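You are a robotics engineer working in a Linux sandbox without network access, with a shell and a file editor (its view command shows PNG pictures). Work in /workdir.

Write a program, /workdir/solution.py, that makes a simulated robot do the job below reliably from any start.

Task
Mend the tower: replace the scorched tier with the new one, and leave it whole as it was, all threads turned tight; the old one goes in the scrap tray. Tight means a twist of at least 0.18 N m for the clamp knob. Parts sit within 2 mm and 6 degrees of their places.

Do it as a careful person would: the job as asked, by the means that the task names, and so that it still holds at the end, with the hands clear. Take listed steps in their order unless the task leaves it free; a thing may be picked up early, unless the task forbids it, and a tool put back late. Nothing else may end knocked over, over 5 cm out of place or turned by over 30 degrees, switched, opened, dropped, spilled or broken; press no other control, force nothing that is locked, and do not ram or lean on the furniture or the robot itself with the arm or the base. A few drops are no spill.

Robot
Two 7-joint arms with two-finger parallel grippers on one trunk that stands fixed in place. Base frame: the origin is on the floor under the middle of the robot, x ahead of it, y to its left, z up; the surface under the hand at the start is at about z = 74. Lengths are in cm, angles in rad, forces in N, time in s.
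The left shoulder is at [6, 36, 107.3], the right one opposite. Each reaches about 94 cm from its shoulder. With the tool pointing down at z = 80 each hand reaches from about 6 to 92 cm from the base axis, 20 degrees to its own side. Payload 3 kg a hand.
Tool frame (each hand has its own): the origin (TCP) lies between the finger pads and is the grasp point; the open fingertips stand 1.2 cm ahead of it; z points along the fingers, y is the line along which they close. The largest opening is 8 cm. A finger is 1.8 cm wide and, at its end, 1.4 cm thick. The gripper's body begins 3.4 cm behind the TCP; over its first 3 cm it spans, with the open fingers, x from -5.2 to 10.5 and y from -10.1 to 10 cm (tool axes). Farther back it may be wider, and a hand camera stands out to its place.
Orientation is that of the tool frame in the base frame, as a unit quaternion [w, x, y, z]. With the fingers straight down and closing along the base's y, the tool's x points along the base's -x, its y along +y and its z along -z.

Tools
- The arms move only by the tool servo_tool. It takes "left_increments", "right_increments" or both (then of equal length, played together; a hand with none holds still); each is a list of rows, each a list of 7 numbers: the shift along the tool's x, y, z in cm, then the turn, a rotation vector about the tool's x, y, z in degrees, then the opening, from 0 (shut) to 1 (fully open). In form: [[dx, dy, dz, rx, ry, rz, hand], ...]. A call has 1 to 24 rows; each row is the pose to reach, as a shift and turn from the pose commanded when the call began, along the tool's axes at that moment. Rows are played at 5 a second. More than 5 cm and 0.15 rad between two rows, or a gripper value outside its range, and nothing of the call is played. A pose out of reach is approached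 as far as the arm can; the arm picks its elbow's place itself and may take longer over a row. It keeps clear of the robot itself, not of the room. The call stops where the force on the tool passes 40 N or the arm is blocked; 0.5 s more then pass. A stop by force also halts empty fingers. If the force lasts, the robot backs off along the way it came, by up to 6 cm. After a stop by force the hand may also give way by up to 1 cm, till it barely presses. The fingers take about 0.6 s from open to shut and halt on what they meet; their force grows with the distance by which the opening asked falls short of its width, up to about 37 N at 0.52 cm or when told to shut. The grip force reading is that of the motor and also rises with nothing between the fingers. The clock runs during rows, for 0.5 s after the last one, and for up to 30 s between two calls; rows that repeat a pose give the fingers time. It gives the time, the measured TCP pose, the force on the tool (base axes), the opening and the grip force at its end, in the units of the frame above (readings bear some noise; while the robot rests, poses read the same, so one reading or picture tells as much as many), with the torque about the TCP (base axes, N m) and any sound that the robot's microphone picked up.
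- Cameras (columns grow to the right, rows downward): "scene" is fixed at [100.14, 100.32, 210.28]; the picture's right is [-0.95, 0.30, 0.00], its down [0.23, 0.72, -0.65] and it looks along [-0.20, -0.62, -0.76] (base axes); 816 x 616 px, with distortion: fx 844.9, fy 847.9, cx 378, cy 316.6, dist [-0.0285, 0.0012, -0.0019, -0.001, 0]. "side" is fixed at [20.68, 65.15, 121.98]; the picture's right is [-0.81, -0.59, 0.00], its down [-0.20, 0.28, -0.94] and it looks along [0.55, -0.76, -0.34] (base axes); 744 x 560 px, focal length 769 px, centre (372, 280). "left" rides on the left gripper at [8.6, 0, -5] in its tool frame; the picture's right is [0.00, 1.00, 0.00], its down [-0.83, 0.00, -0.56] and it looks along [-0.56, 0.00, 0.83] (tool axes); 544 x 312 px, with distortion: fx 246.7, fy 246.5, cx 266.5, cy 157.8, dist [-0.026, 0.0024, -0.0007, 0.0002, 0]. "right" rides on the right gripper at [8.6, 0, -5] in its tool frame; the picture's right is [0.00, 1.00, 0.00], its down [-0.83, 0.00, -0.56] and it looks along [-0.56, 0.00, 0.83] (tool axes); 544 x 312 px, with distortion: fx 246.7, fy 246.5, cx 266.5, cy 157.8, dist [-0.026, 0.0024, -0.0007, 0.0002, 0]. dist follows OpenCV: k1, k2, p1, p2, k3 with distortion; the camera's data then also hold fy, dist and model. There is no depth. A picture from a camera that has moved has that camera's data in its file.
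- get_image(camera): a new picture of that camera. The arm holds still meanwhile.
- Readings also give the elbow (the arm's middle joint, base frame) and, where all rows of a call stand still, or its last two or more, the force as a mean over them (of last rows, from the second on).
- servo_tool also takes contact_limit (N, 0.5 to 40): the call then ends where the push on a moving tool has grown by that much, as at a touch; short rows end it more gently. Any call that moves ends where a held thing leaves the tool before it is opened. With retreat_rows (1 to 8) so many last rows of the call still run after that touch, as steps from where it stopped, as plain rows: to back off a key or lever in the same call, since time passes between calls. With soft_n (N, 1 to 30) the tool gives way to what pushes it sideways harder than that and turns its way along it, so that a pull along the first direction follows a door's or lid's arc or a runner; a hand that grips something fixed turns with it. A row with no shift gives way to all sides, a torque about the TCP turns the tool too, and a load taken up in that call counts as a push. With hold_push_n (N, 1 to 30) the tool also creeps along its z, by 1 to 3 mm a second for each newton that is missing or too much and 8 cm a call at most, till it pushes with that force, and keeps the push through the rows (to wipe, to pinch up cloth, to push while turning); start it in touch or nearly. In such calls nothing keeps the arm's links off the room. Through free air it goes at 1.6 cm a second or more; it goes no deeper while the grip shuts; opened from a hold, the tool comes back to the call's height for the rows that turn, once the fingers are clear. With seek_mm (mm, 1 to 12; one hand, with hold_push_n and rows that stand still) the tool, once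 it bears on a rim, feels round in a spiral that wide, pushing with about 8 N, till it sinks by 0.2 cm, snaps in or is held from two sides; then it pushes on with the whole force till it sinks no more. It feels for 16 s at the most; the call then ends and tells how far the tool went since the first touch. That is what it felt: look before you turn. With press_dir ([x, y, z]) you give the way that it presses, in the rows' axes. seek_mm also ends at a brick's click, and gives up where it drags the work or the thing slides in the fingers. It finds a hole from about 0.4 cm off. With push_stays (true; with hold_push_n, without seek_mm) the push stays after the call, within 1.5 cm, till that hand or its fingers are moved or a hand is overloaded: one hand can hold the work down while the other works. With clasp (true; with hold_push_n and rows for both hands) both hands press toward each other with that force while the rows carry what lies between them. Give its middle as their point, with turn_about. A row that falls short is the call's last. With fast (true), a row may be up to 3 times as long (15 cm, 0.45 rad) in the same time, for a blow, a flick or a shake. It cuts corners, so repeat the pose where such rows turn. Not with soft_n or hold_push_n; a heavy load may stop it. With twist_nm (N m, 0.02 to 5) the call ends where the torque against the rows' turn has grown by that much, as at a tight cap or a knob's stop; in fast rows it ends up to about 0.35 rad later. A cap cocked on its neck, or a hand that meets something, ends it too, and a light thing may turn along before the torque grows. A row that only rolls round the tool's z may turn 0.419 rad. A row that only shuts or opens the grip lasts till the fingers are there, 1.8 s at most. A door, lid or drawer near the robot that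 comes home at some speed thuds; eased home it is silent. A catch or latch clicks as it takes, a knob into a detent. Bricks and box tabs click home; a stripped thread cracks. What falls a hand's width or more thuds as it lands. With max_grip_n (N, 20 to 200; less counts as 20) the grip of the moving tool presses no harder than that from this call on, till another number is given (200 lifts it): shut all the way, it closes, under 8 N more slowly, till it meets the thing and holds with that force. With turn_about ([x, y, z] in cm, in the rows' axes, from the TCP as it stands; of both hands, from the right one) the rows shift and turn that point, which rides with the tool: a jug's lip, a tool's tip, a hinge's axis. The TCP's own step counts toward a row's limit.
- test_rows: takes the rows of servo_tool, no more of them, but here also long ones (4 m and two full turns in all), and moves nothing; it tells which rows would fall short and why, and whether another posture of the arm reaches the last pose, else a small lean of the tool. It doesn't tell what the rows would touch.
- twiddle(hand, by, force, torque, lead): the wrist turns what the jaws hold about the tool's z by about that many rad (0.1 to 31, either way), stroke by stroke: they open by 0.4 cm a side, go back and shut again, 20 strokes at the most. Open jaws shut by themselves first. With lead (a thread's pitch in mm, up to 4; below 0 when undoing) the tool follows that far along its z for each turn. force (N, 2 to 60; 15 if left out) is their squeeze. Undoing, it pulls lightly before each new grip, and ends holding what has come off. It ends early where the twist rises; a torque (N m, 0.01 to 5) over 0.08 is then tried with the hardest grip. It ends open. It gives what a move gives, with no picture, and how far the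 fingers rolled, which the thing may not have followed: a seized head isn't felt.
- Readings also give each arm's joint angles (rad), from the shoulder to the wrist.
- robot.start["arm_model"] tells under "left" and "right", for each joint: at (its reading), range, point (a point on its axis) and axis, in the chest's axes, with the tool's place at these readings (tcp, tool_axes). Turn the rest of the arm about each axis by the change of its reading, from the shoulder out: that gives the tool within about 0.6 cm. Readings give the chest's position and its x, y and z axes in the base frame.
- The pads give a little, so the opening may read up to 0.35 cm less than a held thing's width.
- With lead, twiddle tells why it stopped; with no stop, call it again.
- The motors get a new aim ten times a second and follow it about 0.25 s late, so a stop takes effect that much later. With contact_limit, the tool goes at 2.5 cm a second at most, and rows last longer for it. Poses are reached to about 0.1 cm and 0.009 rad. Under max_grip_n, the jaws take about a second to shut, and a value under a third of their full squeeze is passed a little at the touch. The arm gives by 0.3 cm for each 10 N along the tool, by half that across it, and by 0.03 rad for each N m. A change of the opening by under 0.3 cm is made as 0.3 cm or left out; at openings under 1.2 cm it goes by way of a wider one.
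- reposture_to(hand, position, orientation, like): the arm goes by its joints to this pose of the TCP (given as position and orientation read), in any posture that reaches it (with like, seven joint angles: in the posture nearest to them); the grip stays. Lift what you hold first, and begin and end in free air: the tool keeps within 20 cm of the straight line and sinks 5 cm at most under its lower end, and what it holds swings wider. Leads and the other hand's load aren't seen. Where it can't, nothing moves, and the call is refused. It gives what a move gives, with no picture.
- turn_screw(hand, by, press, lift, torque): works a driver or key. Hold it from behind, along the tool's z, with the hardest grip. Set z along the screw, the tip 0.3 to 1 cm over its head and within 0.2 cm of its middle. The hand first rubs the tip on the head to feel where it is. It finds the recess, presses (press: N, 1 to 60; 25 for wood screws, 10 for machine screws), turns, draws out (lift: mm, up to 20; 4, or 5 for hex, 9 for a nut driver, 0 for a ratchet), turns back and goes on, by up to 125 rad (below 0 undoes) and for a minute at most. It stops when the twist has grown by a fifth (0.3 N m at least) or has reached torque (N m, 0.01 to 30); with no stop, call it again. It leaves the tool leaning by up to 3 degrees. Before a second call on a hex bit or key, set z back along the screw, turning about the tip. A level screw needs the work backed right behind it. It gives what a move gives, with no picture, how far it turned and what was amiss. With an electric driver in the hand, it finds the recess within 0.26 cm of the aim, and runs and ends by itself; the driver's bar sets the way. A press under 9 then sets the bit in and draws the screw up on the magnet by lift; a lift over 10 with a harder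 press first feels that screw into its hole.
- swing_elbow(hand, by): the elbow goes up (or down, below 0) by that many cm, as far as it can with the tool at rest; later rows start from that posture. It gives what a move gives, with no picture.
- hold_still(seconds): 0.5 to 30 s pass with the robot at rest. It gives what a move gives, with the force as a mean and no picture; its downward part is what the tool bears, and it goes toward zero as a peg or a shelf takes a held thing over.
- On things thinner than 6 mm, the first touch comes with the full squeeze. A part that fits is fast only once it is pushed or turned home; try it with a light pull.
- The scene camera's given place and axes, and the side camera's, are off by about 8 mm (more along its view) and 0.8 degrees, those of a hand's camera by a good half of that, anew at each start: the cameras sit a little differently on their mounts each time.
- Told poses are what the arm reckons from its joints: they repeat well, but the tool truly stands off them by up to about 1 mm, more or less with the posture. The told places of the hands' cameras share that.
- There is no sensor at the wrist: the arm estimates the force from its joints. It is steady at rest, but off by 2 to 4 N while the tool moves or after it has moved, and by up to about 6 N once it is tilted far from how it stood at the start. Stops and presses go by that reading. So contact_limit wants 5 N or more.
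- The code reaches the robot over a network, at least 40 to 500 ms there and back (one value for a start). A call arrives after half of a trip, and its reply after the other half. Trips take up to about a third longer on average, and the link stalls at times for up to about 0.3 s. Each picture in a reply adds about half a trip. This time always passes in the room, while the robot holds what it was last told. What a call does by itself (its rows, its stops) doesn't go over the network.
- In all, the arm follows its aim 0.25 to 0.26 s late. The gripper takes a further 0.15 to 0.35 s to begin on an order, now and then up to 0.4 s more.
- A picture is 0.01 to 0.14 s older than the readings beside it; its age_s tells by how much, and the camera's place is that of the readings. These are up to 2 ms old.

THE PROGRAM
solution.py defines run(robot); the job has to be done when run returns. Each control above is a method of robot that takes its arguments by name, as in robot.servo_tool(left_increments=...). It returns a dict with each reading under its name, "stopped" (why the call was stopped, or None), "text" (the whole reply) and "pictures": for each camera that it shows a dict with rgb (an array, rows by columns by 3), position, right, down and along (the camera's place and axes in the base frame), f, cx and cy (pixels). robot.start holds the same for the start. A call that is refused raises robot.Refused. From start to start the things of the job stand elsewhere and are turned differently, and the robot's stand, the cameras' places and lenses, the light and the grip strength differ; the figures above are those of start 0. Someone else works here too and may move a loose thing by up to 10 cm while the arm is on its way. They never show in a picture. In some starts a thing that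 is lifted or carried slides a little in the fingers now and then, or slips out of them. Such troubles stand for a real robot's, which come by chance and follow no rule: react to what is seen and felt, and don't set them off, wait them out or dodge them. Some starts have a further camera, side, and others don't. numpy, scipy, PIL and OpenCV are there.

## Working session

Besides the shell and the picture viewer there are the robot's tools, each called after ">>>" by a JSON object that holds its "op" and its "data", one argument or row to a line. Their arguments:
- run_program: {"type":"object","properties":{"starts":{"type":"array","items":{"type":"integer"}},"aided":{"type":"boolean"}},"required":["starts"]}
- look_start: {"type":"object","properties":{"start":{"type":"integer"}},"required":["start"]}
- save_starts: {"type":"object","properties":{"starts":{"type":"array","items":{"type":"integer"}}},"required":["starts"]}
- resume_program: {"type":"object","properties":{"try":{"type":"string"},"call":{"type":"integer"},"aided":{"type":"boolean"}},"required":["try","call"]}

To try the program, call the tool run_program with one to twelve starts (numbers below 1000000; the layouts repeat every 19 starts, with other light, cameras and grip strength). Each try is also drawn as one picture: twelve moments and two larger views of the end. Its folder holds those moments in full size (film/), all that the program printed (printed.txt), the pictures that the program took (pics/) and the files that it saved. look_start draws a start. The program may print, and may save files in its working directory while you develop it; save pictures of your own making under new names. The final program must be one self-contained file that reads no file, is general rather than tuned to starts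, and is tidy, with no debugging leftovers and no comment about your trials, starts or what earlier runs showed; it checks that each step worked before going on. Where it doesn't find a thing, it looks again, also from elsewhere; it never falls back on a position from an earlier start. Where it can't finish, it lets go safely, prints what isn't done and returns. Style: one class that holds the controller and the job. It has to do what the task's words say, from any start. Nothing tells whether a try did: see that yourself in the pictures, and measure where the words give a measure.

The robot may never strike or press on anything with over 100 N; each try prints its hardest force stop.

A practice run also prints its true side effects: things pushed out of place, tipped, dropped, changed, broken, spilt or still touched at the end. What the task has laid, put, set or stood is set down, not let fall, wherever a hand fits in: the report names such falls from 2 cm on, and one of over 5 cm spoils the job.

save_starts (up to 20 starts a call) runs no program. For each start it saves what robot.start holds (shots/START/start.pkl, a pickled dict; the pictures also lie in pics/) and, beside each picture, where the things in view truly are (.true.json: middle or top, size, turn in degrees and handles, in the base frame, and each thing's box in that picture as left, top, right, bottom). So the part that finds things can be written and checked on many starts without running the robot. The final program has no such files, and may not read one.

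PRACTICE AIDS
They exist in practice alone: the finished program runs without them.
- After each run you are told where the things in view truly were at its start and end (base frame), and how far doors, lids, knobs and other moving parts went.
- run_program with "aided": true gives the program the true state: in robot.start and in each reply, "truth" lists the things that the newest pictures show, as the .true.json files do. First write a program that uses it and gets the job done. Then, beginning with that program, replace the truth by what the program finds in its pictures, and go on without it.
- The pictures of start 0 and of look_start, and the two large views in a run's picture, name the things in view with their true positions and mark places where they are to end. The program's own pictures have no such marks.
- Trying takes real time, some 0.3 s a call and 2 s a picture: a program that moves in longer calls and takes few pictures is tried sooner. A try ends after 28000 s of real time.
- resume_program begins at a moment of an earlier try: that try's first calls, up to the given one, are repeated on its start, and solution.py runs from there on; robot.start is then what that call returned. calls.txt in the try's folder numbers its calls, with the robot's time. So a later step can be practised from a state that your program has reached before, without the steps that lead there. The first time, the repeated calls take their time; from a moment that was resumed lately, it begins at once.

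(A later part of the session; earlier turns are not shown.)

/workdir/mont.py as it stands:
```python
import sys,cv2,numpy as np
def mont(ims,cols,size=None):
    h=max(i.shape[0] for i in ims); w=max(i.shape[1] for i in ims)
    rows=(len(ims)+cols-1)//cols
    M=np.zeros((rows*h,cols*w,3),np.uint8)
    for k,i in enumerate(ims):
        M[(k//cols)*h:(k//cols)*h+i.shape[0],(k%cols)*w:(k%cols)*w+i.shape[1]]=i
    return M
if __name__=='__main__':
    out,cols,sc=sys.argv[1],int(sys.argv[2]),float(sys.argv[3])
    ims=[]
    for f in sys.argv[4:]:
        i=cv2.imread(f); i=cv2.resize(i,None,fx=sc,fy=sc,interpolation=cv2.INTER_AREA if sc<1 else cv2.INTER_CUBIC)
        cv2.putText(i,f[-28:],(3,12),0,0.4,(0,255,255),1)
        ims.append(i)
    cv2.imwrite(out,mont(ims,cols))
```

```bash
cd /workdir && cat devtail.py && cat vis.py layouts.py
```

```text
# ---- development only ----
import os as _os, pickle as _pk, time as _tm, traceback as _tb, sys as _sys
np.set_printoptions(precision=2, suppress=True, linewidth=200)
RESUME = None
NAMES = {"foot": "tower foot", "new": "new tier", "socket": "socket tier", "charger": "charger tier", "lid": "tower lid",
         "knob": "clamp knob", "scorched": "scorched tier", "tray": "scrap tray", "leaflet": "tower leaflet"}


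class Tap:
    def __init__(self, robot, out):
        self.r, self.out, self.Refused, self.start = robot, out, robot.Refused, robot.start
        self.truth, self.t, self.n, self.np = {}, robot.start.get("time", 0), 0, 0
        self.take(robot.start)

    def log(self, *a):
        print("%5.0f" % self.t, *a, file=self.out, flush=True)

    def take(self, rep):
        self.t = rep.get("time", self.t)
        for t in rep.get("truth") or []:
            if "centre" in t:
                old = self.truth.get(t["name"])
                if old and t["name"] in NAMES.values() and t["name"] not in getattr(self, "held", ()) and np.linalg.norm(np.subtract(old["centre"], t["centre"])) > 1.5:
                    self.log("   TRUTH", t["name"], old["centre"], "->", t["centre"], t["yaw"], t["tilt"], "hands", rep.get("left_position"), rep.get("right_position"))
                self.truth[t["name"]] = t
        return rep

    def __getattr__(self, name):
        if name == "held":
            raise AttributeError
        def call(**kw):
            rep = self.take(getattr(self.r, name)(**kw))
            self.n += 1
            h = "left" if "left_increments" in kw or "left" in (kw.get("hand"), kw.get("camera")) else "right"
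            if name == "test_rows":
                if "short by" in rep["text"] or self.n < 8:
                    self.log("   test", rep["text"][:260])
            elif name != "get_image":
                opts = {k: v for k, v in kw.items() if "incre" not in k and k != "press_dir"}
                self.log("   #%d" % self.n, name[:5], h[0], len(kw.get(h + "_increments", [])), opts or "", rep[h + "_position"], "F", rep[h + "_ft_force"], "T%.2f" % rep[h + "_torque"][2], "o", rep[h + "_opening"],
                         "q", np.round(rep[h + "_joint angles"], 1)[2:].tolist(), (rep["stopped"] or "")[-70:], rep.get("fingers rolled", ""))
            return rep
        return call


class Dev(Mender):
    def err(self, parts, pose):
        t = self.robot.truth.get(NAMES[parts[0]])
        if not t:
            return "%s %s y%.0f" % (parts[0], pose[:3, 3], yaw_of(pose))
        c = apply(pose, model_of(parts[:1]).centre)
        return "%s %s y%.0f" % (parts[0][:4], c - t["centre"], wrap(yaw_of(pose) - t["yaw"], 90)) + (" tilt%d" % t["tilt"] if t["tilt"] > 1 else "")

    def view(self, hand, reply=None):
        reply = reply or self.robot.get_image(camera=hand.name)
        v = super().view(hand, reply)
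        self.robot.np += 1
        if SAVE:
            p = reply["pictures"][hand.name]
            _pk.dump(dict(p, mount=hand.mount, doubt=hand.doubt, tool=hand.pose, opening=hand.opening, load=hand.load, hold=getattr(hand, "hold", None),
                          piles=[vars(p) for p in self.piles], missing=list(self.missing), truth=dict(self.robot.truth)), open("v%03d.pkl" % self.robot.np, "wb"))
        return v

    def look(self, hand):
        try:
            self.fits = []
            seen = super().look(hand)
            return seen
        finally:
            self.robot.log("  look v%03d" % self.robot.np, hand.stance.round(), "|", "; ".join(self.fits))

    def refresh(self, view, pile):
        before = pile.pose
        f = fit([view], model_of(pile.parts), pile.pose, self.scene(pile))
        ok = super().refresh(view, pile)
        if f.count >= 15 and pile.parts[0] != "leaflet":
            self.fits.append("%s n%d s%.2f e%.2f%s" % (self.err(pile.parts, pile.pose), f.count, f.support, f.error, "" if pile.pose is before else "*"))
        return ok

    def check_hold(self, hand, view):
        bare = SimpleNamespace(**{**vars(view), "blinds": view.blinds[:2]})
        f = fit([bare], model_of(hand.load), hand.pose @ hand.hold, self.scene(), HELD, hand.pose[:3, :3], 0.7)
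        d, old = np.linalg.inv(hand.hold) @ np.linalg.inv(hand.pose) @ f.pose, hand.hold
        w = f.pose @ np.linalg.inv(hand.pose @ hand.hold)
        super().check_hold(hand, view)
        self.fits.append("HOLD n%d s%.2f d%s r%s%s %s" % (f.count, f.support, (np.linalg.inv(hand.pose) @ f.pose - old)[:3, 3], (Rotation.from_matrix(w[:3, :3]).as_rotvec(degrees=True) @ hand.pose[:3, :3]).round(1),
                                                     "" if hand.hold is old else " SLID", self.err(hand.load, hand.pose @ hand.hold)))

    def identify(self, views):
        super().identify(views)
        self.robot.log(" identify", [self.err(p.parts, p.pose) + " e%.1f" % p.error for p in self.piles], "missing", self.missing)

    def calibrate(self, hand, pile):
        super().calibrate(hand, pile)
        self.robot.log(" calibrated", hand.mount[:3, 3], Rotation.from_matrix(hand.mount[:3, :3]).as_rotvec(degrees=True), self.err(pile.parts, pile.pose))

    def plan(self, parts, *a):
        r = super().plan(parts, *a)
        self.robot.log(" plan", parts, r[0][0].name, r[0][1], "from %.0f" % wrap(r[1]), "to", r[2].parts[0] if r[2] else "spot", r[3][:2], "%.0f" % wrap(r[4]))
        return r

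    def play(self, hand, rows, **limits):
        self.robot.held = [NAMES[n] for n in hand.load or ()]
        return super().play(hand, rows, **limits)

    def lower(self, hand, level):
        g = super().lower(hand, level)
        self.robot.log("  lowered gap %.2f" % g, self.err(hand.load, hand.pose @ hand.hold))
        return g

    def knob_gap(self, hand, tower):
        g = super().knob_gap(hand, tower)
        self.robot.log("  knob gap %.2f" % g, self.robot.truth.get("clamp knob", {}).get("centre"))
        return g

    def step(self):
        if SAVE:
            _pk.dump({k: v for k, v in vars(self).items() if k not in ("robot", "views")} | {"hands": self.hands}, open("s%03d.pkl" % self.robot.n, "wb")) if False else None
        self.robot.log("STEP call", self.robot.n, [(p.parts[0], len(p.parts)) for p in self.piles], "cpu %.0f real %.0f" % (_tm.process_time(), _tm.time() - self.t0))
        try:
            return super().step()
        except Mishap as m:
            self.robot.log("MISHAP", m)
            raise


SAVE = True


def run(robot):
    tap = Tap(robot, open("log.txt", "w"))
    m = Dev(tap)
    m.t0 = _tm.time()
    try:
        m.work()
    except Exception:
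        tap.log(_tb.format_exc())
        print(_tb.format_exc()[-1200:])
    print("robot %.0f s, real %.0f s, calls %d" % (tap.t, _tm.time() - m.t0, tap.n))
    return m
import pickle,time,sys
exec(open('/workdir/src/a_geom.py').read());exec(open('/workdir/src/b_eye.py').read())
from layouts import truth,start
np.set_printoptions(precision=2,suppress=True,linewidth=200)
FULL=('foot','scorched','socket','charger','lid','knob')
def tpose(t): return frame([*t['centre'][:2],t['foot_top_z'][0]],t['yaw']*UP)
def toolpose(r,h):
    T=frame(r[h+'_position']);q=r[h+'_orientation'];T[:3,:3]=Rotation.from_quat([*q[1:],q[0]]).as_matrix();return T
def fingers(r,h):
    T=toolpose(r,h);o=r[h+'_opening']/2
    return [(finger_model(),T@frame(turn=a*UP)@frame((0,o,0))) for a in(0,180)]
def load(f,h='left',mount=np.eye(4),doubt=.4):
    p=pickle.load(open(f,'rb'));v=make_view(p,mount,doubt,fingers(p['readings'],h));v.tool=toolpose(p['readings'],h)
    v.truth={t['name']:t for t in (p['truth'] or []) if 'centre' in t};return v
def draw(v,items,sc=3,crop=True,mount=np.eye(4)):
    v=SimpleNamespace(**{**vars(v),'pose':v.pose@mount})
    im=cv2.resize(v.rgb[...,::-1].astype(np.uint8),None,fx=sc,fy=sc,interpolation=cv2.INTER_CUBIC);allp=[]
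    for k,(m,T) in enumerate(items):
        P,N,pa=visible_edges(v,m,T,items[:k]+items[k+1:])
        if not len(P): continue
        px=project(v,apply(T,P));d,w=match_edges(v,px,N,pa,2);allp.append(px)
        for p,dd,ww in zip(px,d,w):
            c=(0,255,0) if abs(dd)<1 and ww>.15 else (0,0,255) if ww>.15 else (255,0,255)
            cv2.circle(im,tuple(int(x) for x in ((p+.5)*sc-.5)*16),16,c,-1,cv2.LINE_AA,4)
    if crop and allp:
        a=np.vstack(allp);lo=np.maximum(a.min(0)-10,0).astype(int)*sc;hi=(a.max(0)+10).astype(int)*sc;im=im[lo[1]:hi[1],lo[0]:hi[0]]
    return im
def yaw(T): return np.degrees(np.arctan2(T[1,0],T[0,0]))
def desc(T): return '%.2f %.2f %.2f y%.1f t%.1f'%(*T[:3,3],yaw(T),np.degrees(np.arccos(min(1,T[2,2]))))
from mont import mont
import pickle,json,glob,numpy as np
def truth(s):
    seen={}
    for f in glob.glob(f'/workdir/shots/{s}/pics/*.true.json'):
        for t in json.load(open(f))['things']:
            if 'centre' in t: seen[t['name']]=t
    return seen
def start(s): return pickle.load(open(f'/workdir/shots/{s}/start.pkl','rb'))
```

>>> {"op": "run_program", "data": {
  "starts": [8],
  "aided": true
}}

```text
start 8: the program ran to its end; ended at 283 s after 175 calls; force stops 0; side effects: none; picture: runs/015_start8/film.png
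truly, at the start (base frame, cm): tower foot middle [64.8, 20.1, 81.0], turned -94.0 degrees; new tier middle [64.0, -4.8, 76.0], turned -19.0 degrees; socket tier middle [64.8, 20.1, 81.6], turned -94.0 degrees; charger tier middle [64.8, 20.1, 84.6], turned -94.0 degrees; tower lid middle [64.8, 20.1, 86.2], turned -94.0 degrees; clamp knob middle [64.8, 20.1, 88.1], turned -94.0 degrees; scorched tier middle [64.8, 20.1, 78.0], turned -94.0 degrees; scrap tray top [79.5, -16.0, 74.4], turned -90.0 degrees; scrap tray middle [79.5, -16.0, 75.2], turned -90.0 degrees
truly, at the end (base frame, cm): tower foot middle [64.7, 20.3, 81.0], turned -92.0 degrees; new tier middle [64.0, -4.8, 76.0], turned -19.0 degrees; socket tier middle [49.0, 24.0, 76.0], turned -75.0 degrees; charger tier middle [49.0, 24.0, 79.0], turned -75.0 degrees; tower lid middle [49.1, 24.0, 80.6], turned -75.0 degrees; clamp knob middle [76.0, 26.9, 75.2], turned 55.0 degrees; scorched tier middle [79.5, -15.9, 76.4], turned -90.0 degrees; scrap tray top [79.5, -16.0, 74.4], turned -90.0 degrees; scrap tray middle [79.5, -16.0, 75.2], turned -90.0 degrees
Trying anew: the right hand did not get to [54. 21. 88. -3. 30.].
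Trying anew: the right hand did not get to [  38.  -31.  120. -160.   90.].
Trying anew: the right hand did not get to [  38.  -31.  120. -160.   90.].
Trying anew: the right hand did not get to [  38.  -31.  120. -160.   90.].
Trying anew: the right hand did not get to [  38.  -31.  120. -160.   90.].
Trying anew: the right hand did not get to [  38.  -31.  120. -160.   90.].
Trying anew: the right hand did not get to [  38.  -31.  120. -160.   90.].
Trying anew: the right hand did not get to [  38.  -31.  120. -160.   90.].
Trying anew: the right hand did not get to [  38.  -31.  120. -160.   90.].
Trying anew: the right hand did not get to [  38.  -31.  120. -160.   90.].
Trying anew: the right hand did not get to [  38.  -31.  120. -160.   90.].
Trying anew: the right hand did not get to [  38.  -31.  120. -160.   90.].
Trying anew: the right hand did not get to [  38.  -31.  120. -160.   90.].
Trying anew: the left hand did not get to [64. 10. 84. 87. 30.].
Trying anew: the right hand did not get to [ 60. -14.  82.  71.  30.].
Trying anew: the right hand did not get to [  38.  -31.  120. -160.   90.].
Trying anew: the right hand did not get to [  38.  -31.  120. -160.   90.].
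Traceback (most recent call last):
  File "solution.py", line 1401, in run
    m.work()
    ~~~~~~^^
  File "solution.py", line 1259, in work
    self.park(hand)
    ~~~~~~~~~^^^^^^
  File "solution.py", line 731, in park
    self.travel(hand, np.multiply(PARKED, (1, hand.side, 1, hand.side, 1)))
    ~~~~~~~~~~~^^^^^^^^^^^^^^^^^^^^^^^^^^^^^^^^^^^^^^^^^^^^^^^^^^^^^^^^^^^^
  File "solution.py", line 698, in travel
    raise Mishap(f"the {hand.name} hand did not get to {goal.round()}")
<run_path>.Mishap: the right hand did not get to [  38.  -31.  120. -160.   90.]

robot 279 s, real 607 s, calls 175
```

```bash
cd /workdir && cut -c1-330 runs/015_start8/log.txt | head -150
```

```text
    0 STEP call 0 [] cpu 0 real 0
    0  identify ['foot [-0.09  0.3   0.  ] y-0 e1.4', 'tray [-0.56  0.15  0.  ] y-0 e1.5', 'new [-0.09  0.21  0.05] y-1 e1.5', 'leaflet [84.68 17.43 74.  ] y0 e1.6'] missing []
    0  plan ('knob',) left (90, 2.0) from 75 to spot [64. 33.] 75
    0    test every row is in reach
    9    #2 servo r 8  [37.98, -31.0, 119.98] F [0.7, -0.8, 1.6] T0.12 o 8.01 q [-0.1, 2.4, -0.1, 1.5, -0.1]  
    9    test every row is in reach
   12    #4 servo l 7  [64.58, 20.4, 99.86] F [-0.1, -0.3, -1.1] T-0.07 o 8.01 q [0.2, 1.9, -0.1, 1.0, 1.0]  
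   12   look v003 [  65.   20.  100. -140.   90.] | foot [-0.17  0.12  0.  ] y-0 n216 s0.80 e1.20*
   12    test every row is in reach
   17    #7 servo l 16  [64.78, 20.39, 99.73] F [-1.1, 0.0, -0.2] T-0.01 o 8.01 q [0.3, 1.9, -0.1, 1.0, -0.7]  
   17   look v004 [ 65.  20. 100. 120.  90.] | foot [-0.17  0.12  0.  ] y-0 n224 s0.94 e1.20; tray [-0.56  0.15  0.  ] y-0 n148 s0.93 e1.57; new [-0.09  0.21  0.05] y-1 n123 s0.93 e1.49
   23    #10 servo l 16  [64.68, 20.42, 99.76] F [-0.8, -0.6, -1.4] T-0.01 o 8.01 q [0.5, 1.9, -0.2, 1.0, -2.4]  
   23   look v005 [ 65.  20. 100.  21.  90.] | foot [-0.17  0.12  0.  ] y-0 n202 s0.85 e1.21; tray [-0.56  0.15  0.  ] y-0 n35 s0.86 e1.94; new [-0.11  0.35  0.05] y-0 n175 s0.94 e1.42*
   23  calibrated [-0.06 -0.16  0.35] [0.13 0.05 0.04] foot [-0.15  0.09  0.  ] y-0
   26    #13 servo l 5  [64.69, 20.24, 99.44] F [-0.5, 0.3, -0.8] T-0.09 o 8.01 q [0.6, 1.9, -0.2, 1.0, -2.8]  
   26   look v006 [65. 20. 99. -6. 90.] | foot [-0.15  0.09  0.  ] y-0 n232 s0.95 e0.15; new [-0.23  0.21  0.05] y-0 n193 s0.93 e0.21*
   29    #16 servo l 4  [64.61, 20.16, 93.43] F [1.2, 0.7, 0.5] T-0.04 o 8.01 q [0.6, 2.0, -0.3, 0.9, -2.8]  
   29   look v007 [65. 20. 93. -6. 90.] | foot [-0.15  0.09  0.  ] y-0 n315 s0.94 e0.13; new [-0.23  0.21  0.05] y-0 n94 s0.86 e0.21
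   33    #18 servo l 2 {'contact_limit': 12} [64.62, 20.14, 88.86] F [-0.5, -0.3, 1.3] T0.05 o 8.01 q [0.5, 2.0, -0.3, 0.8, -2.8]  
   34    #19 servo l 1  [64.62, 20.14, 88.87] F [-0.5, -0.3, 1.2] T0.03 o 3.86 q [0.5, 2.0, -0.3, 0.8, -2.8]  
   41    #20 servo l 24  [64.65, 20.22, 88.94] F [0.6, -0.6, -0.6] T-0.13 o 3.88 q [0.5, 2.0, -0.4, 0.8, -2.7]  
   47    #21 servo l 24  [64.66, 20.17, 89.07] F [-0.1, 0.3, -0.8] T-0.09 o 3.88 q [0.5, 2.0, -0.3, 0.8, -2.8]  
   53    #22 servo l 24  [64.7, 20.18, 89.11] F [0.2, -0.7, -0.3] T-0.06 o 3.88 q [0.5, 2.0, -0.3, 0.8, -2.8]  
   60    #23 servo l 24  [64.69, 20.16, 89.15] F [-0.8, -0.8, -0.7] T-0.09 o 3.88 q [0.6, 2.0, -0.4, 0.8, -2.7]  
   66    #24 servo l 24  [64.6, 20.11, 89.25] F [-1.1, -0.4, -0.6] T-0.05 o 3.88 q [0.5, 2.0, -0.3, 0.8, -2.8]  
   72    #25 servo l 24  [64.64, 20.18, 89.36] F [-0.2, 0.3, -0.1] T-0.02 o 3.89 q [0.5, 2.0, -0.3, 0.8, -2.8]  
   78    #26 servo l 24  [64.64, 20.13, 89.41] F [-0.4, -0.2, -0.4] T-0.09 o 3.89 q [0.5, 2.0, -0.3, 0.8, -2.8]  
   85    #27 servo l 24  [64.68, 20.2, 89.48] F [0.3, -0.6, -0.5] T0.00 o 3.89 q [0.5, 2.0, -0.3, 0.8, -2.8]  
   91    #28 servo l 24  [64.63, 20.2, 89.48] F [-0.5, -1.3, 0.5] T0.00 o 3.89 q [0.5, 2.0, -0.3, 0.8, -2.8]  
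   93    #29 servo l 1  [64.65, 20.28, 89.48] F [-1.3, 1.3, 1.0] T0.03 o 2.87 q [0.5, 2.0, -0.3, 0.8, -2.7]  
   96    #30 servo l 9 {'contact_limit': 7} [64.64, 20.19, 90.27] F [0.5, -0.6, -2.0] T0.11 o 2.87 q [0.6, 2.0, -0.3, 0.8, -2.8]  
   97    #31 servo l 1  [64.62, 20.19, 91.25] F [-0.6, -1.3, -0.6] T0.00 o 2.87 q [0.6, 2.0, -0.3, 0.8, -2.8]  
   97   look v008 [65. 20. 91. -6. 90.] | HOLD n17 s1.00 d[ 0.04  0.02 -0.1 ] r[ 0.3  0.4 -0. ] knob [-0.07 -0.01 -0.05] y-25; foot [-0.11 -0.04  0.  ] y-1 n289 s0.94 e0.13*; new [-0.23  0.21  0.05] y-0 n48 s0.98 e0.23
   97 STEP call 32 [('foot', 5), ('tray', 1), ('new', 1), ('leaflet', 1)] cpu 12 real 247
   97  plan ('knob',) left (90, 2.0) from -6 to spot [76. 27.] 30
  101    #34 servo l 10  [76.04, 26.97, 78.53] F [-0.3, 0.0, 0.7] T0.06 o 2.87 q [0.3, 1.5, -0.3, 0.8, -2.3]  
  101   look v009 [76. 27. 79. 30. 90.] | HOLD n18 s0.94 d[ 0.1  -0.07 -0.09] r[ 0.1  0.3 -0.1] knob [-0.05 -0.03 -0.07] y-24
  103    #36 servo l 2  [75.99, 26.95, 76.99] F [0.3, 0.0, 1.2] T0.10 o 2.87 q [0.3, 1.5, -0.3, 0.8, -2.3]  
  104    #37 servo l 4 {'contact_limit': 7} [76.01, 26.93, 75.99] F [-0.9, -0.1, 3.4] T0.11 o 2.87 q [0.3, 1.5, -0.3, 0.7, -2.3]  
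  104   lowered gap -0.01 knob [ 0.02  0.04 -0.01] y-25
  106    #38 servo l 1  [76.0, 26.95, 75.83] F [-0.5, -0.4, 0.0] T0.07 o 4.17 q [0.3, 1.5, -0.3, 0.7, -2.3]  
  107    #39 servo l 1  [76.01, 26.95, 75.85] F [-0.4, -0.3, 0.0] T0.07 o 5.76 q [0.3, 1.5, -0.3, 0.7, -2.3]  
  109    #40 servo l 6  [75.89, 26.92, 86.31] F [-0.5, 1.0, -1.8] T-0.07 o 5.76 q [0.3, 1.6, -0.3, 0.9, -2.3]  
  109   look v010 [76. 27. 86. 30. 89.] | foot [-0.11 -0.04  0.  ] y-1 n324 s0.84 e0.17; tray [-0.56  0.15  0.  ] y-0 n29 s0.72 e0.83; knob [-0.1   0.14  0.  ] y-24 n37 s0.97 e0.17*
  109 STEP call 41 [('foot', 5), ('tray', 1), ('new', 1), ('leaflet', 1), ('knob', 1)] cpu 13 real 271
  109  plan ('socket', 'charger', 'lid') right (30, 2.7) from -3 to spot [52. 24.] 0
  115    #43 servo l 20  [37.98, 31.08, 119.98] F [0.3, -0.1, -0.6] T0.01 o 5.76 q [0.3, 2.4, 0.2, 1.5, -0.4]  
  121    #45 servo r 24  [59.22, 12.29, 94.15] F [-0.1, -0.1, -0.3] T-0.07 o 8.01 q [0.0, 1.4, -0.0, 1.0, -2.4]  
  122    #46 servo r 2  [60.37, 14.93, 92.42] F [-0.1, -1.1, 0.3] T0.07 o 8.01 q [0.1, 1.3, -0.0, 1.1, -2.5]  
  122   look v011 [60. 15. 92.  9. 90.] | foot [-0.11 -0.04  0.  ] y-1 n144 s0.89 e1.17; new [-0.23  0.21  0.05] y-0 n179 s0.91 e1.29
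  128    #49 servo r 16  [60.04, 15.45, 92.41] F [-0.4, -0.1, 0.3] T0.02 o 8.01 q [-0.2, 1.3, 0.2, 1.1, -0.9]  
  128   look v012 [ 60.  15.  92. -91.  90.] | foot [-0.11 -0.04  0.  ] y-1 n339 s0.91 e1.20; knob [-0.1   0.14  0.  ] y-24 n37 s0.95 e1.57
  133    #52 servo r 16  [63.67, 15.85, 92.4] F [-0.2, -1.0, 0.4] T-0.01 o 8.01 q [-0.5, 1.0, 0.4, 1.2, 0.8]  
  133   look v013 [ 64.  16.  92. 169.  90.] | foot [-0.11 -0.04  0.  ] y-1 n320 s0.91 e1.18; tray [-0.65  0.37  0.  ] y-1 n111 s0.93 e1.43*; new [-0.23  0.21  0.05] y-0 n272 s0.93 e1.28
  133  calibrated [-0.24 -0.09  0.6 ] [ 0.39  0.05 -0.1 ] foot [-0.12  0.09  0.  ] y-1
  133    test right hand would fall short: row 8 (row 8: joint 5, 6 at its end (1 is at the shoulder); short by 0.3 cm and 0.349 rad; another posture of the arm reaches the last pose)
  133    test right hand would fall short: row 8 (row 8: joint 5, 6 at its end (1 is at the shoulder); short by 0.2 cm and 0.349 rad; another posture of the arm reaches the last pose)
  133    test right hand would fall short: row 8 (row 8: joint 5, 6 at its end (1 is at the shoulder); short by 0.2 cm and 0.349 rad; another posture of the arm reaches the last pose)
  133    test right hand would fall short: row 7, 8 (row 7: joint 6 at its end (1 is at the shoulder); short by 0.7 cm and 0.035 rad; another posture of the arm reaches the last pose)
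  133    test right hand would fall short: row 5, 6, 7 (row 5: joint 7 at its end (1 is at the shoulder); short by 1.2 cm and 0.349 rad; another posture of the arm reaches the last pose)
  133 MISHAP the right hand did not get to [54. 21. 88. -3. 30.]
  133 STEP call 58 [('foot', 5), ('tray', 1), ('new', 1), ('leaflet', 1), ('knob', 1)] cpu 17 real 318
  133  plan ('socket', 'charger', 'lid') left (30, 2.7) from -93 to spot [49. 24.] -75
  140    #60 servo r 16  [46.1, -15.71, 111.36] F [-0.3, 0.2, 1.0] T0.03 o 8.01 q [-0.6, 2.3, -0.2, 1.2, 0.5] earm on something outside); the commanded pose is now the measured one 
  140 MISHAP the right hand did not get to [  38.  -31.  120. -160.   90.]
  140 STEP call 60 [('foot', 5), ('tray', 1), ('new', 1), ('leaflet', 1), ('knob', 1)] cpu 17 real 322
  140  plan ('socket', 'charger', 'lid') left (30, 2.7) from -93 to spot [49. 24.] -75
  143    #62 servo r 6  [45.39, -16.87, 112.38] F [0.6, -0.4, 0.5] T-0.03 o 8.01 q [-0.5, 2.3, -0.2, 1.2, 0.4] earm on something outside); the commanded pose is now the measured one 
  143 MISHAP the right hand did not get to [  38.  -31.  120. -160.   90.]
  143 STEP call 62 [('foot', 5), ('tray', 1), ('new', 1), ('leaflet', 1), ('knob', 1)] cpu 17 real 325
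  143  plan ('socket', 'charger', 'lid') left (30, 2.7) from -93 to spot [49. 24.] -75
  146    #64 servo r 6  [44.79, -18.16, 113.53] F [0.0, 0.0, 0.6] T0.09 o 8.01 q [-0.4, 2.3, -0.2, 1.2, 0.4] earm on something outside); the commanded pose is now the measured one 
  146 MISHAP the right hand did not get to [  38.  -31.  120. -160.   90.]
  146 STEP call 64 [('foot', 5), ('tray', 1), ('new', 1), ('leaflet', 1), ('knob', 1)] cpu 17 real 328
  146  plan ('socket', 'charger', 'lid') left (30, 2.7) from -93 to spot [49. 24.] -75
  147    #66 servo r 5  [44.02, -19.42, 114.55] F [0.5, 0.1, -0.1] T-0.02 o 8.01 q [-0.4, 2.3, -0.2, 1.3, 0.3] earm on something outside); the commanded pose is now the measured one 
  147 MISHAP the right hand did not get to [  38.  -31.  120. -160.   90.]
  147 STEP call 66 [('foot', 5), ('tray', 1), ('new', 1), ('leaflet', 1), ('knob', 1)] cpu 17 real 331
  147  plan ('socket', 'charger', 'lid') left (30, 2.7) from -93 to spot [49. 24.] -75
  150    #68 servo r 5  [43.81, -19.67, 114.59] F [0.7, -0.1, 0.1] T0.01 o 8.01 q [-0.3, 2.3, -0.2, 1.3, 0.3] earm on something outside); the commanded pose is now the measured one 
  150 MISHAP the right hand did not get to [  38.  -31.  120. -160.   90.]
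  150 STEP call 68 [('foot', 5), ('tray', 1), ('new', 1), ('leaflet', 1), ('knob', 1)] cpu 18 real 333
  150  plan ('socket', 'charger', 'lid') left (30, 2.7) from -93 to spot [49. 24.] -75
  151    #70 servo r 5  [43.5, -20.18, 115.06] F [1.3, 0.5, -0.7] T-0.09 o 8.01 q [-0.3, 2.3, -0.2, 1.3, 0.3] earm on something outside); the commanded pose is now the measured one 
  151 MISHAP the right hand did not get to [  38.  -31.  120. -160.   90.]
  151 STEP call 70 [('foot', 5), ('tray', 1), ('new', 1), ('leaflet', 1), ('knob', 1)] cpu 18 real 335
  151  plan ('socket', 'charger', 'lid') left (30, 2.7) from -93 to spot [49. 24.] -75
  154    #72 servo r 5  [43.2, -20.29, 115.05] F [0.8, 0.5, -0.3] T-0.07 o 8.01 q [-0.3, 2.3, -0.1, 1.3, 0.3] earm on something outside); the commanded pose is now the measured one 
  154 MISHAP the right hand did not get to [  38.  -31.  120. -160.   90.]
  154 STEP call 72 [('foot', 5), ('tray', 1), ('new', 1), ('leaflet', 1), ('knob', 1)] cpu 18 real 339
  154  plan ('socket', 'charger', 'lid') left (30, 2.7) from -93 to spot [49. 24.] -75
  156    #74 servo r 5  [42.38, -21.66, 115.88] F [0.5, -0.6, -0.6] T-0.03 o 8.01 q [-0.2, 2.4, -0.1, 1.3, 0.2] hand): the arm was blocked; the commanded pose is now the measured one 
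  156 MISHAP the right hand did not get to [  38.  -31.  120. -160.   90.]
  156 STEP call 74 [('foot', 5), ('tray', 1), ('new', 1), ('leaflet', 1), ('knob', 1)] cpu 18 real 341
  156  plan ('socket', 'charger', 'lid') left (30, 2.7) from -93 to spot [49. 24.] -75
  159    #76 servo r 4  [41.56, -23.17, 116.9] F [0.7, -0.7, -0.6] T0.02 o 8.01 q [-0.2, 2.4, -0.1, 1.4, 0.2] hand): the arm was blocked; the commanded pose is now the measured one 
  159 MISHAP the right hand did not get to [  38.  -31.  120. -160.   90.]
  159 STEP call 76 [('foot', 5), ('tray', 1), ('new', 1), ('leaflet', 1), ('knob', 1)] cpu 18 real 344
  159  plan ('socket', 'charger', 'lid') left (30, 2.7) from -93 to spot [49. 24.] -75
  161    #78 servo r 4  [40.69, -25.1, 117.96] F [1.1, 0.4, 0.2] T0.01 o 8.01 q [-0.1, 2.4, -0.1, 1.4, 0.1] hand): the arm was blocked; the commanded pose is now the measured one 
  161 MISHAP the right hand did not get to [  38.  -31.  120. -160.   90.]
  161 STEP call 78 [('foot', 5), ('tray', 1), ('new', 1), ('leaflet', 1), ('knob', 1)] cpu 19 real 348
  161  plan ('socket', 'charger', 'lid') left (30, 2.7) from -93 to spot [49. 24.] -75
  163    #80 servo r 2  [39.41, -28.07, 119.29] F [1.1, 1.1, 0.7] T-0.07 o 8.01 q [-0.2, 2.4, -0.1, 1.4, 0.0] hand): the arm was blocked; the commanded pose is now the measured one 
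  163 MISHAP the right hand did not get to [  38.  -31.  120. -160.   90.]
  163 STEP call 80 [('foot', 5), ('tray', 1), ('new', 1), ('leaflet', 1), ('knob', 1)] cpu 19 real 350
  163  plan ('socket', 'charger', 'lid') left (30, 2.7) from -93 to spot [49. 24.] -75
  165    #82 servo r 1  [39.31, -28.34, 119.32] F [0.7, 0.9, 0.6] T0.04 o 8.01 q [-0.1, 2.4, -0.1, 1.4, -0.0] earm on something outside); the commanded pose is now the measured one 
  165 MISHAP the right hand did not get to [  38.  -31.  120. -160.   90.]
  165 STEP call 82 [('foot', 5), ('tray', 1), ('new', 1), ('leaflet', 1), ('knob', 1)] cpu 19 real 352
  165  plan ('socket', 'charger', 'lid') left (30, 2.7) from -93 to spot [49. 24.] -75
  167    #84 servo r 1  [38.01, -31.06, 119.93] F [-0.1, -0.5, 0.3] T0.03 o 8.01 q [-0.2, 2.4, -0.1, 1.5, -0.1]  
  168    #85 servo l 1  [38.05, 30.97, 120.07] F [-0.1, 0.2, -0.7] T0.02 o 7.97 q [0.3, 2.4, 0.2, 1.5, -0.4]  
  173    #87 servo l 19  [65.18, 30.73, 87.55] F [-3.9, 0.5, -0.6] T0.18 o 7.97 q [0.4, 1.9, 0.8, 1.1, 0.8]  
  173   look v014 [ 65.  31.  88. -93.  30.] | foot [-0.12  0.09  0.  ] y-1 n357 s0.79 e0.14; new [-0.23  0.21  0.05] y-0 n58 s0.86 e0.33; knob [-0.1   0.14  0.  ] y-24 n17 s0.94 e0.20
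  176    #90 servo l 4  [64.71, 25.51, 84.53] F [-2.6, 2.3, -0.8] T0.14 o 7.97 q [0.5, 1.9, 0.9, 1.0, 0.8]  
  176   look v015 [ 65.  26.  85. -93.  30.] | foot [-0.2  -0.09  0.01] y-1 n272 s0.80 e0.12*; new [-0.23  0.21  0.05] y-0 n63 s0.87 e0.28
  179    #92 servo l 2 {'contact_limit': 12} [64.61, 21.58, 82.35] F [-2.8, 1.2, -0.1] T0.17 o 7.97 q [0.5, 1.9, 0.9, 0.9, 0.7]  
  182    #93 servo l 1  [64.63, 21.62, 82.35] F [-2.4, 1.0, -0.1] T0.14 o 5.37 q [0.5, 1.9, 0.9, 0.9, 0.7]  
  184    #94 servo l 10  [64.67, 21.6, 91.99] F [-1.5, 1.8, -3.9] T-0.13 o 5.37 q [0.5, 2.0, 1.0, 1.0, 0.9]  
  184   look v016 [ 65.  22.  92. -93.  30.] | HOLD n45 s0.98 d[ 0.05  0.12 -0.15] r[ 0.  -0.8  0.1] sock [ 0.01 -0.01 -0.  ] y0; tray [-0.23  0.14  0.  ] y-0 n75 s0.99 e0.30*; new [-0.23  0.21  0.05] y-0 n170 s0.96 e0.22
  184 STEP call 95 [('foot', 2), ('tray', 1), ('new', 1), ('leaflet', 1), ('knob', 1)] cpu 21 real 397
  184  plan ('socket', 'charger', 'lid') left (30, 2.7) from -93 to spot [49. 24.] -75
  189    #97 servo l 11  [48.59, 25.42, 79.25] F [-0.4, 0.5, -1.3] T-0.36 o 5.37 q [0.6, 2.5, 1.5, 0.8, 0.3]  
  189   look v017 [ 49.  25.  79. -75.  30.] | HOLD n45 s1.00 d[ 0.13  0.09 -0.12] r[ 0.1 -0.1  0.3] sock [ 0.05 -0.04 -0.04] y-0; foot [-0.08 -0.12  0.01] y-1 n213 s0.74 e0.15*
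  191    #99 servo l 2  [48.66, 25.29, 77.79] F [-0.3, 0.0, -1.3] T-0.18 o 5.37 q [0.6, 2.5, 1.5, 0.8, 0.2]  
  193    #100 servo l 4 {'contact_limit': 7} [48.69, 25.32, 76.75] F [-1.6, 1.0, 1.6] T-0.12 o 5.37 q [0.6, 2.5, 1.5, 0.7, 0.2] ommanded pose now lies on the row's line, as far along as the tool got 
  193   lowered gap 0.01 sock [ 0.06 -0.04  0.06] y0
  194    #101 servo l 1  [48.69, 25.32, 76.75] F [-1.5, 0.9, 1.5] T-0.11 o 6.68 q [0.6, 2.5, 1.5, 0.7, 0.2]  
  195    #102 servo l 1  [48.69, 25.32, 76.75] F [-1.6, 0.9, 1.5] T-0.08 o 7.97 q [0.6, 2.5, 1.5, 0.7, 0.2]  
  197    #103 servo l 6  [46.29, 34.1, 81.97] F [-0.6, -1.2, -0.5] T-0.08 o 7.97 q [0.5, 2.6, 1.3, 0.9, 0.3]  
  197   look v018 [ 46.  34.  82. -75.  30.] | foot [-0.08 -0.12  0.01] y-1 n366 s0.80 e0.17; sock [-0.07 -0.05  0.05] y0 n199 s0.96 e0.13*
  197 STEP call 104 [('foot', 2), ('tray', 1), ('new', 1), ('leaflet', 1), ('knob', 1), ('socket', 3)] cpu 22 real 442
  197  plan ('scorched',) left (30, 2.7) from 87 to spot [49. -3.] 75
  197    test left hand would fall short: row 7, 8 (row 7: the arm is stretched; short by 6.2 cm and 5.637 rad; another posture of the arm reaches the last pose)
  197    test left hand would fall short: row 7, 8 (row 7: joint 5, 6 at its end (1 is at the shoulder); short by 1.5 cm and 1.082 rad; another posture of the arm reaches the last pose)
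  197    test left hand would fall short: row 8, 9 (row 8: joint 5, 6 at its end (1 is at the shoulder); short by 1.0 cm and 1.1 rad; another posture of the arm reaches the last pose)
  197    test left hand would fall short: row 8, 9 (row 8: joint 5, 6 at its end (1 is at the shoulder); short by 1.3 cm and 1.082 rad; another posture of the arm reaches the last pose)
  197    test left hand would fall short: row 6, 7, 8 (row 6: joint 5, 6 at its end (1 is at the shoulder); short by 6.1 cm and 0.576 rad; another posture of the arm reaches the last pose)
  197 MISHAP the left hand did not get to [64. 10. 84. 87. 30.]
  197 STEP call 109 [('foot', 2), ('tray', 1), ('new', 1), ('leaflet', 1), ('knob', 1), ('socket', 3)] cpu 23 real 455
  197  plan ('scorched',) right (30, 2.7) from 87 to spot [49. -6.] 90
  206    #111 servo l 22  [38.04, 31.0, 120.01] F [1.3, -0.4, -0.1] T-0.04 o 7.97 q [0.3, 2.4, 0.2, 1.5, -0.5]  
  211    #113 servo r 20  [64.13, 10.05, 83.92] F [-0.7, 0.8, 1.8] T-0.04 o 8.01 q [0.2, 1.6, 1.5, 0.7, 0.9]  
  211   look v019 [64. 10. 84. 87. 30.] | foot [-0.16  0.38  0.01] y-0 n344 s0.81 e0.13*; knob [-0.1   0.14  0.  ] y-24 n40 s0.95 e0.22; sock [-0.16  0.52  0.05] y-0 n271 s0.86 e0.17*
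  213    #116 servo r 1  [64.21, 10.58, 83.99] F [-1.1, 0.7, 1.2] T-0.15 o 8.01 q [0.2, 1.6, 1.5, 0.7, 0.9]  
  215    #118 servo r 4  [64.31, 15.82, 80.93] F [0.0, -0.1, 2.5] T0.00 o 8.01 q [0.2, 1.4, 1.5, 0.6, 0.9]  
  215   look v020 [64. 16. 81. 87. 30.] | foot [-0.15  0.31  0.01] y-1 n257 s0.90 e0.11*; knob [0.01 0.42 0.  ] y-15 n36 s1.00 e0.20*; sock [-0.16  0.46  0.06] y0 n205 s0.81 e0.16*
  218    #120 servo r 2 {'contact_limit': 12} [64.5, 19.58, 78.68] F [-0.2, -0.5, 1.6] T0.06 o 8.01 q [0.2, 1.3, 1.5, 0.6, 0.9]  
  220    #121 servo r 1  [64.52, 19.58, 78.72] F [0.4, -0.2, 1.2] T0.06 o 5.36 q [0.2, 1.3, 1.5, 0.6, 1.0]  
```

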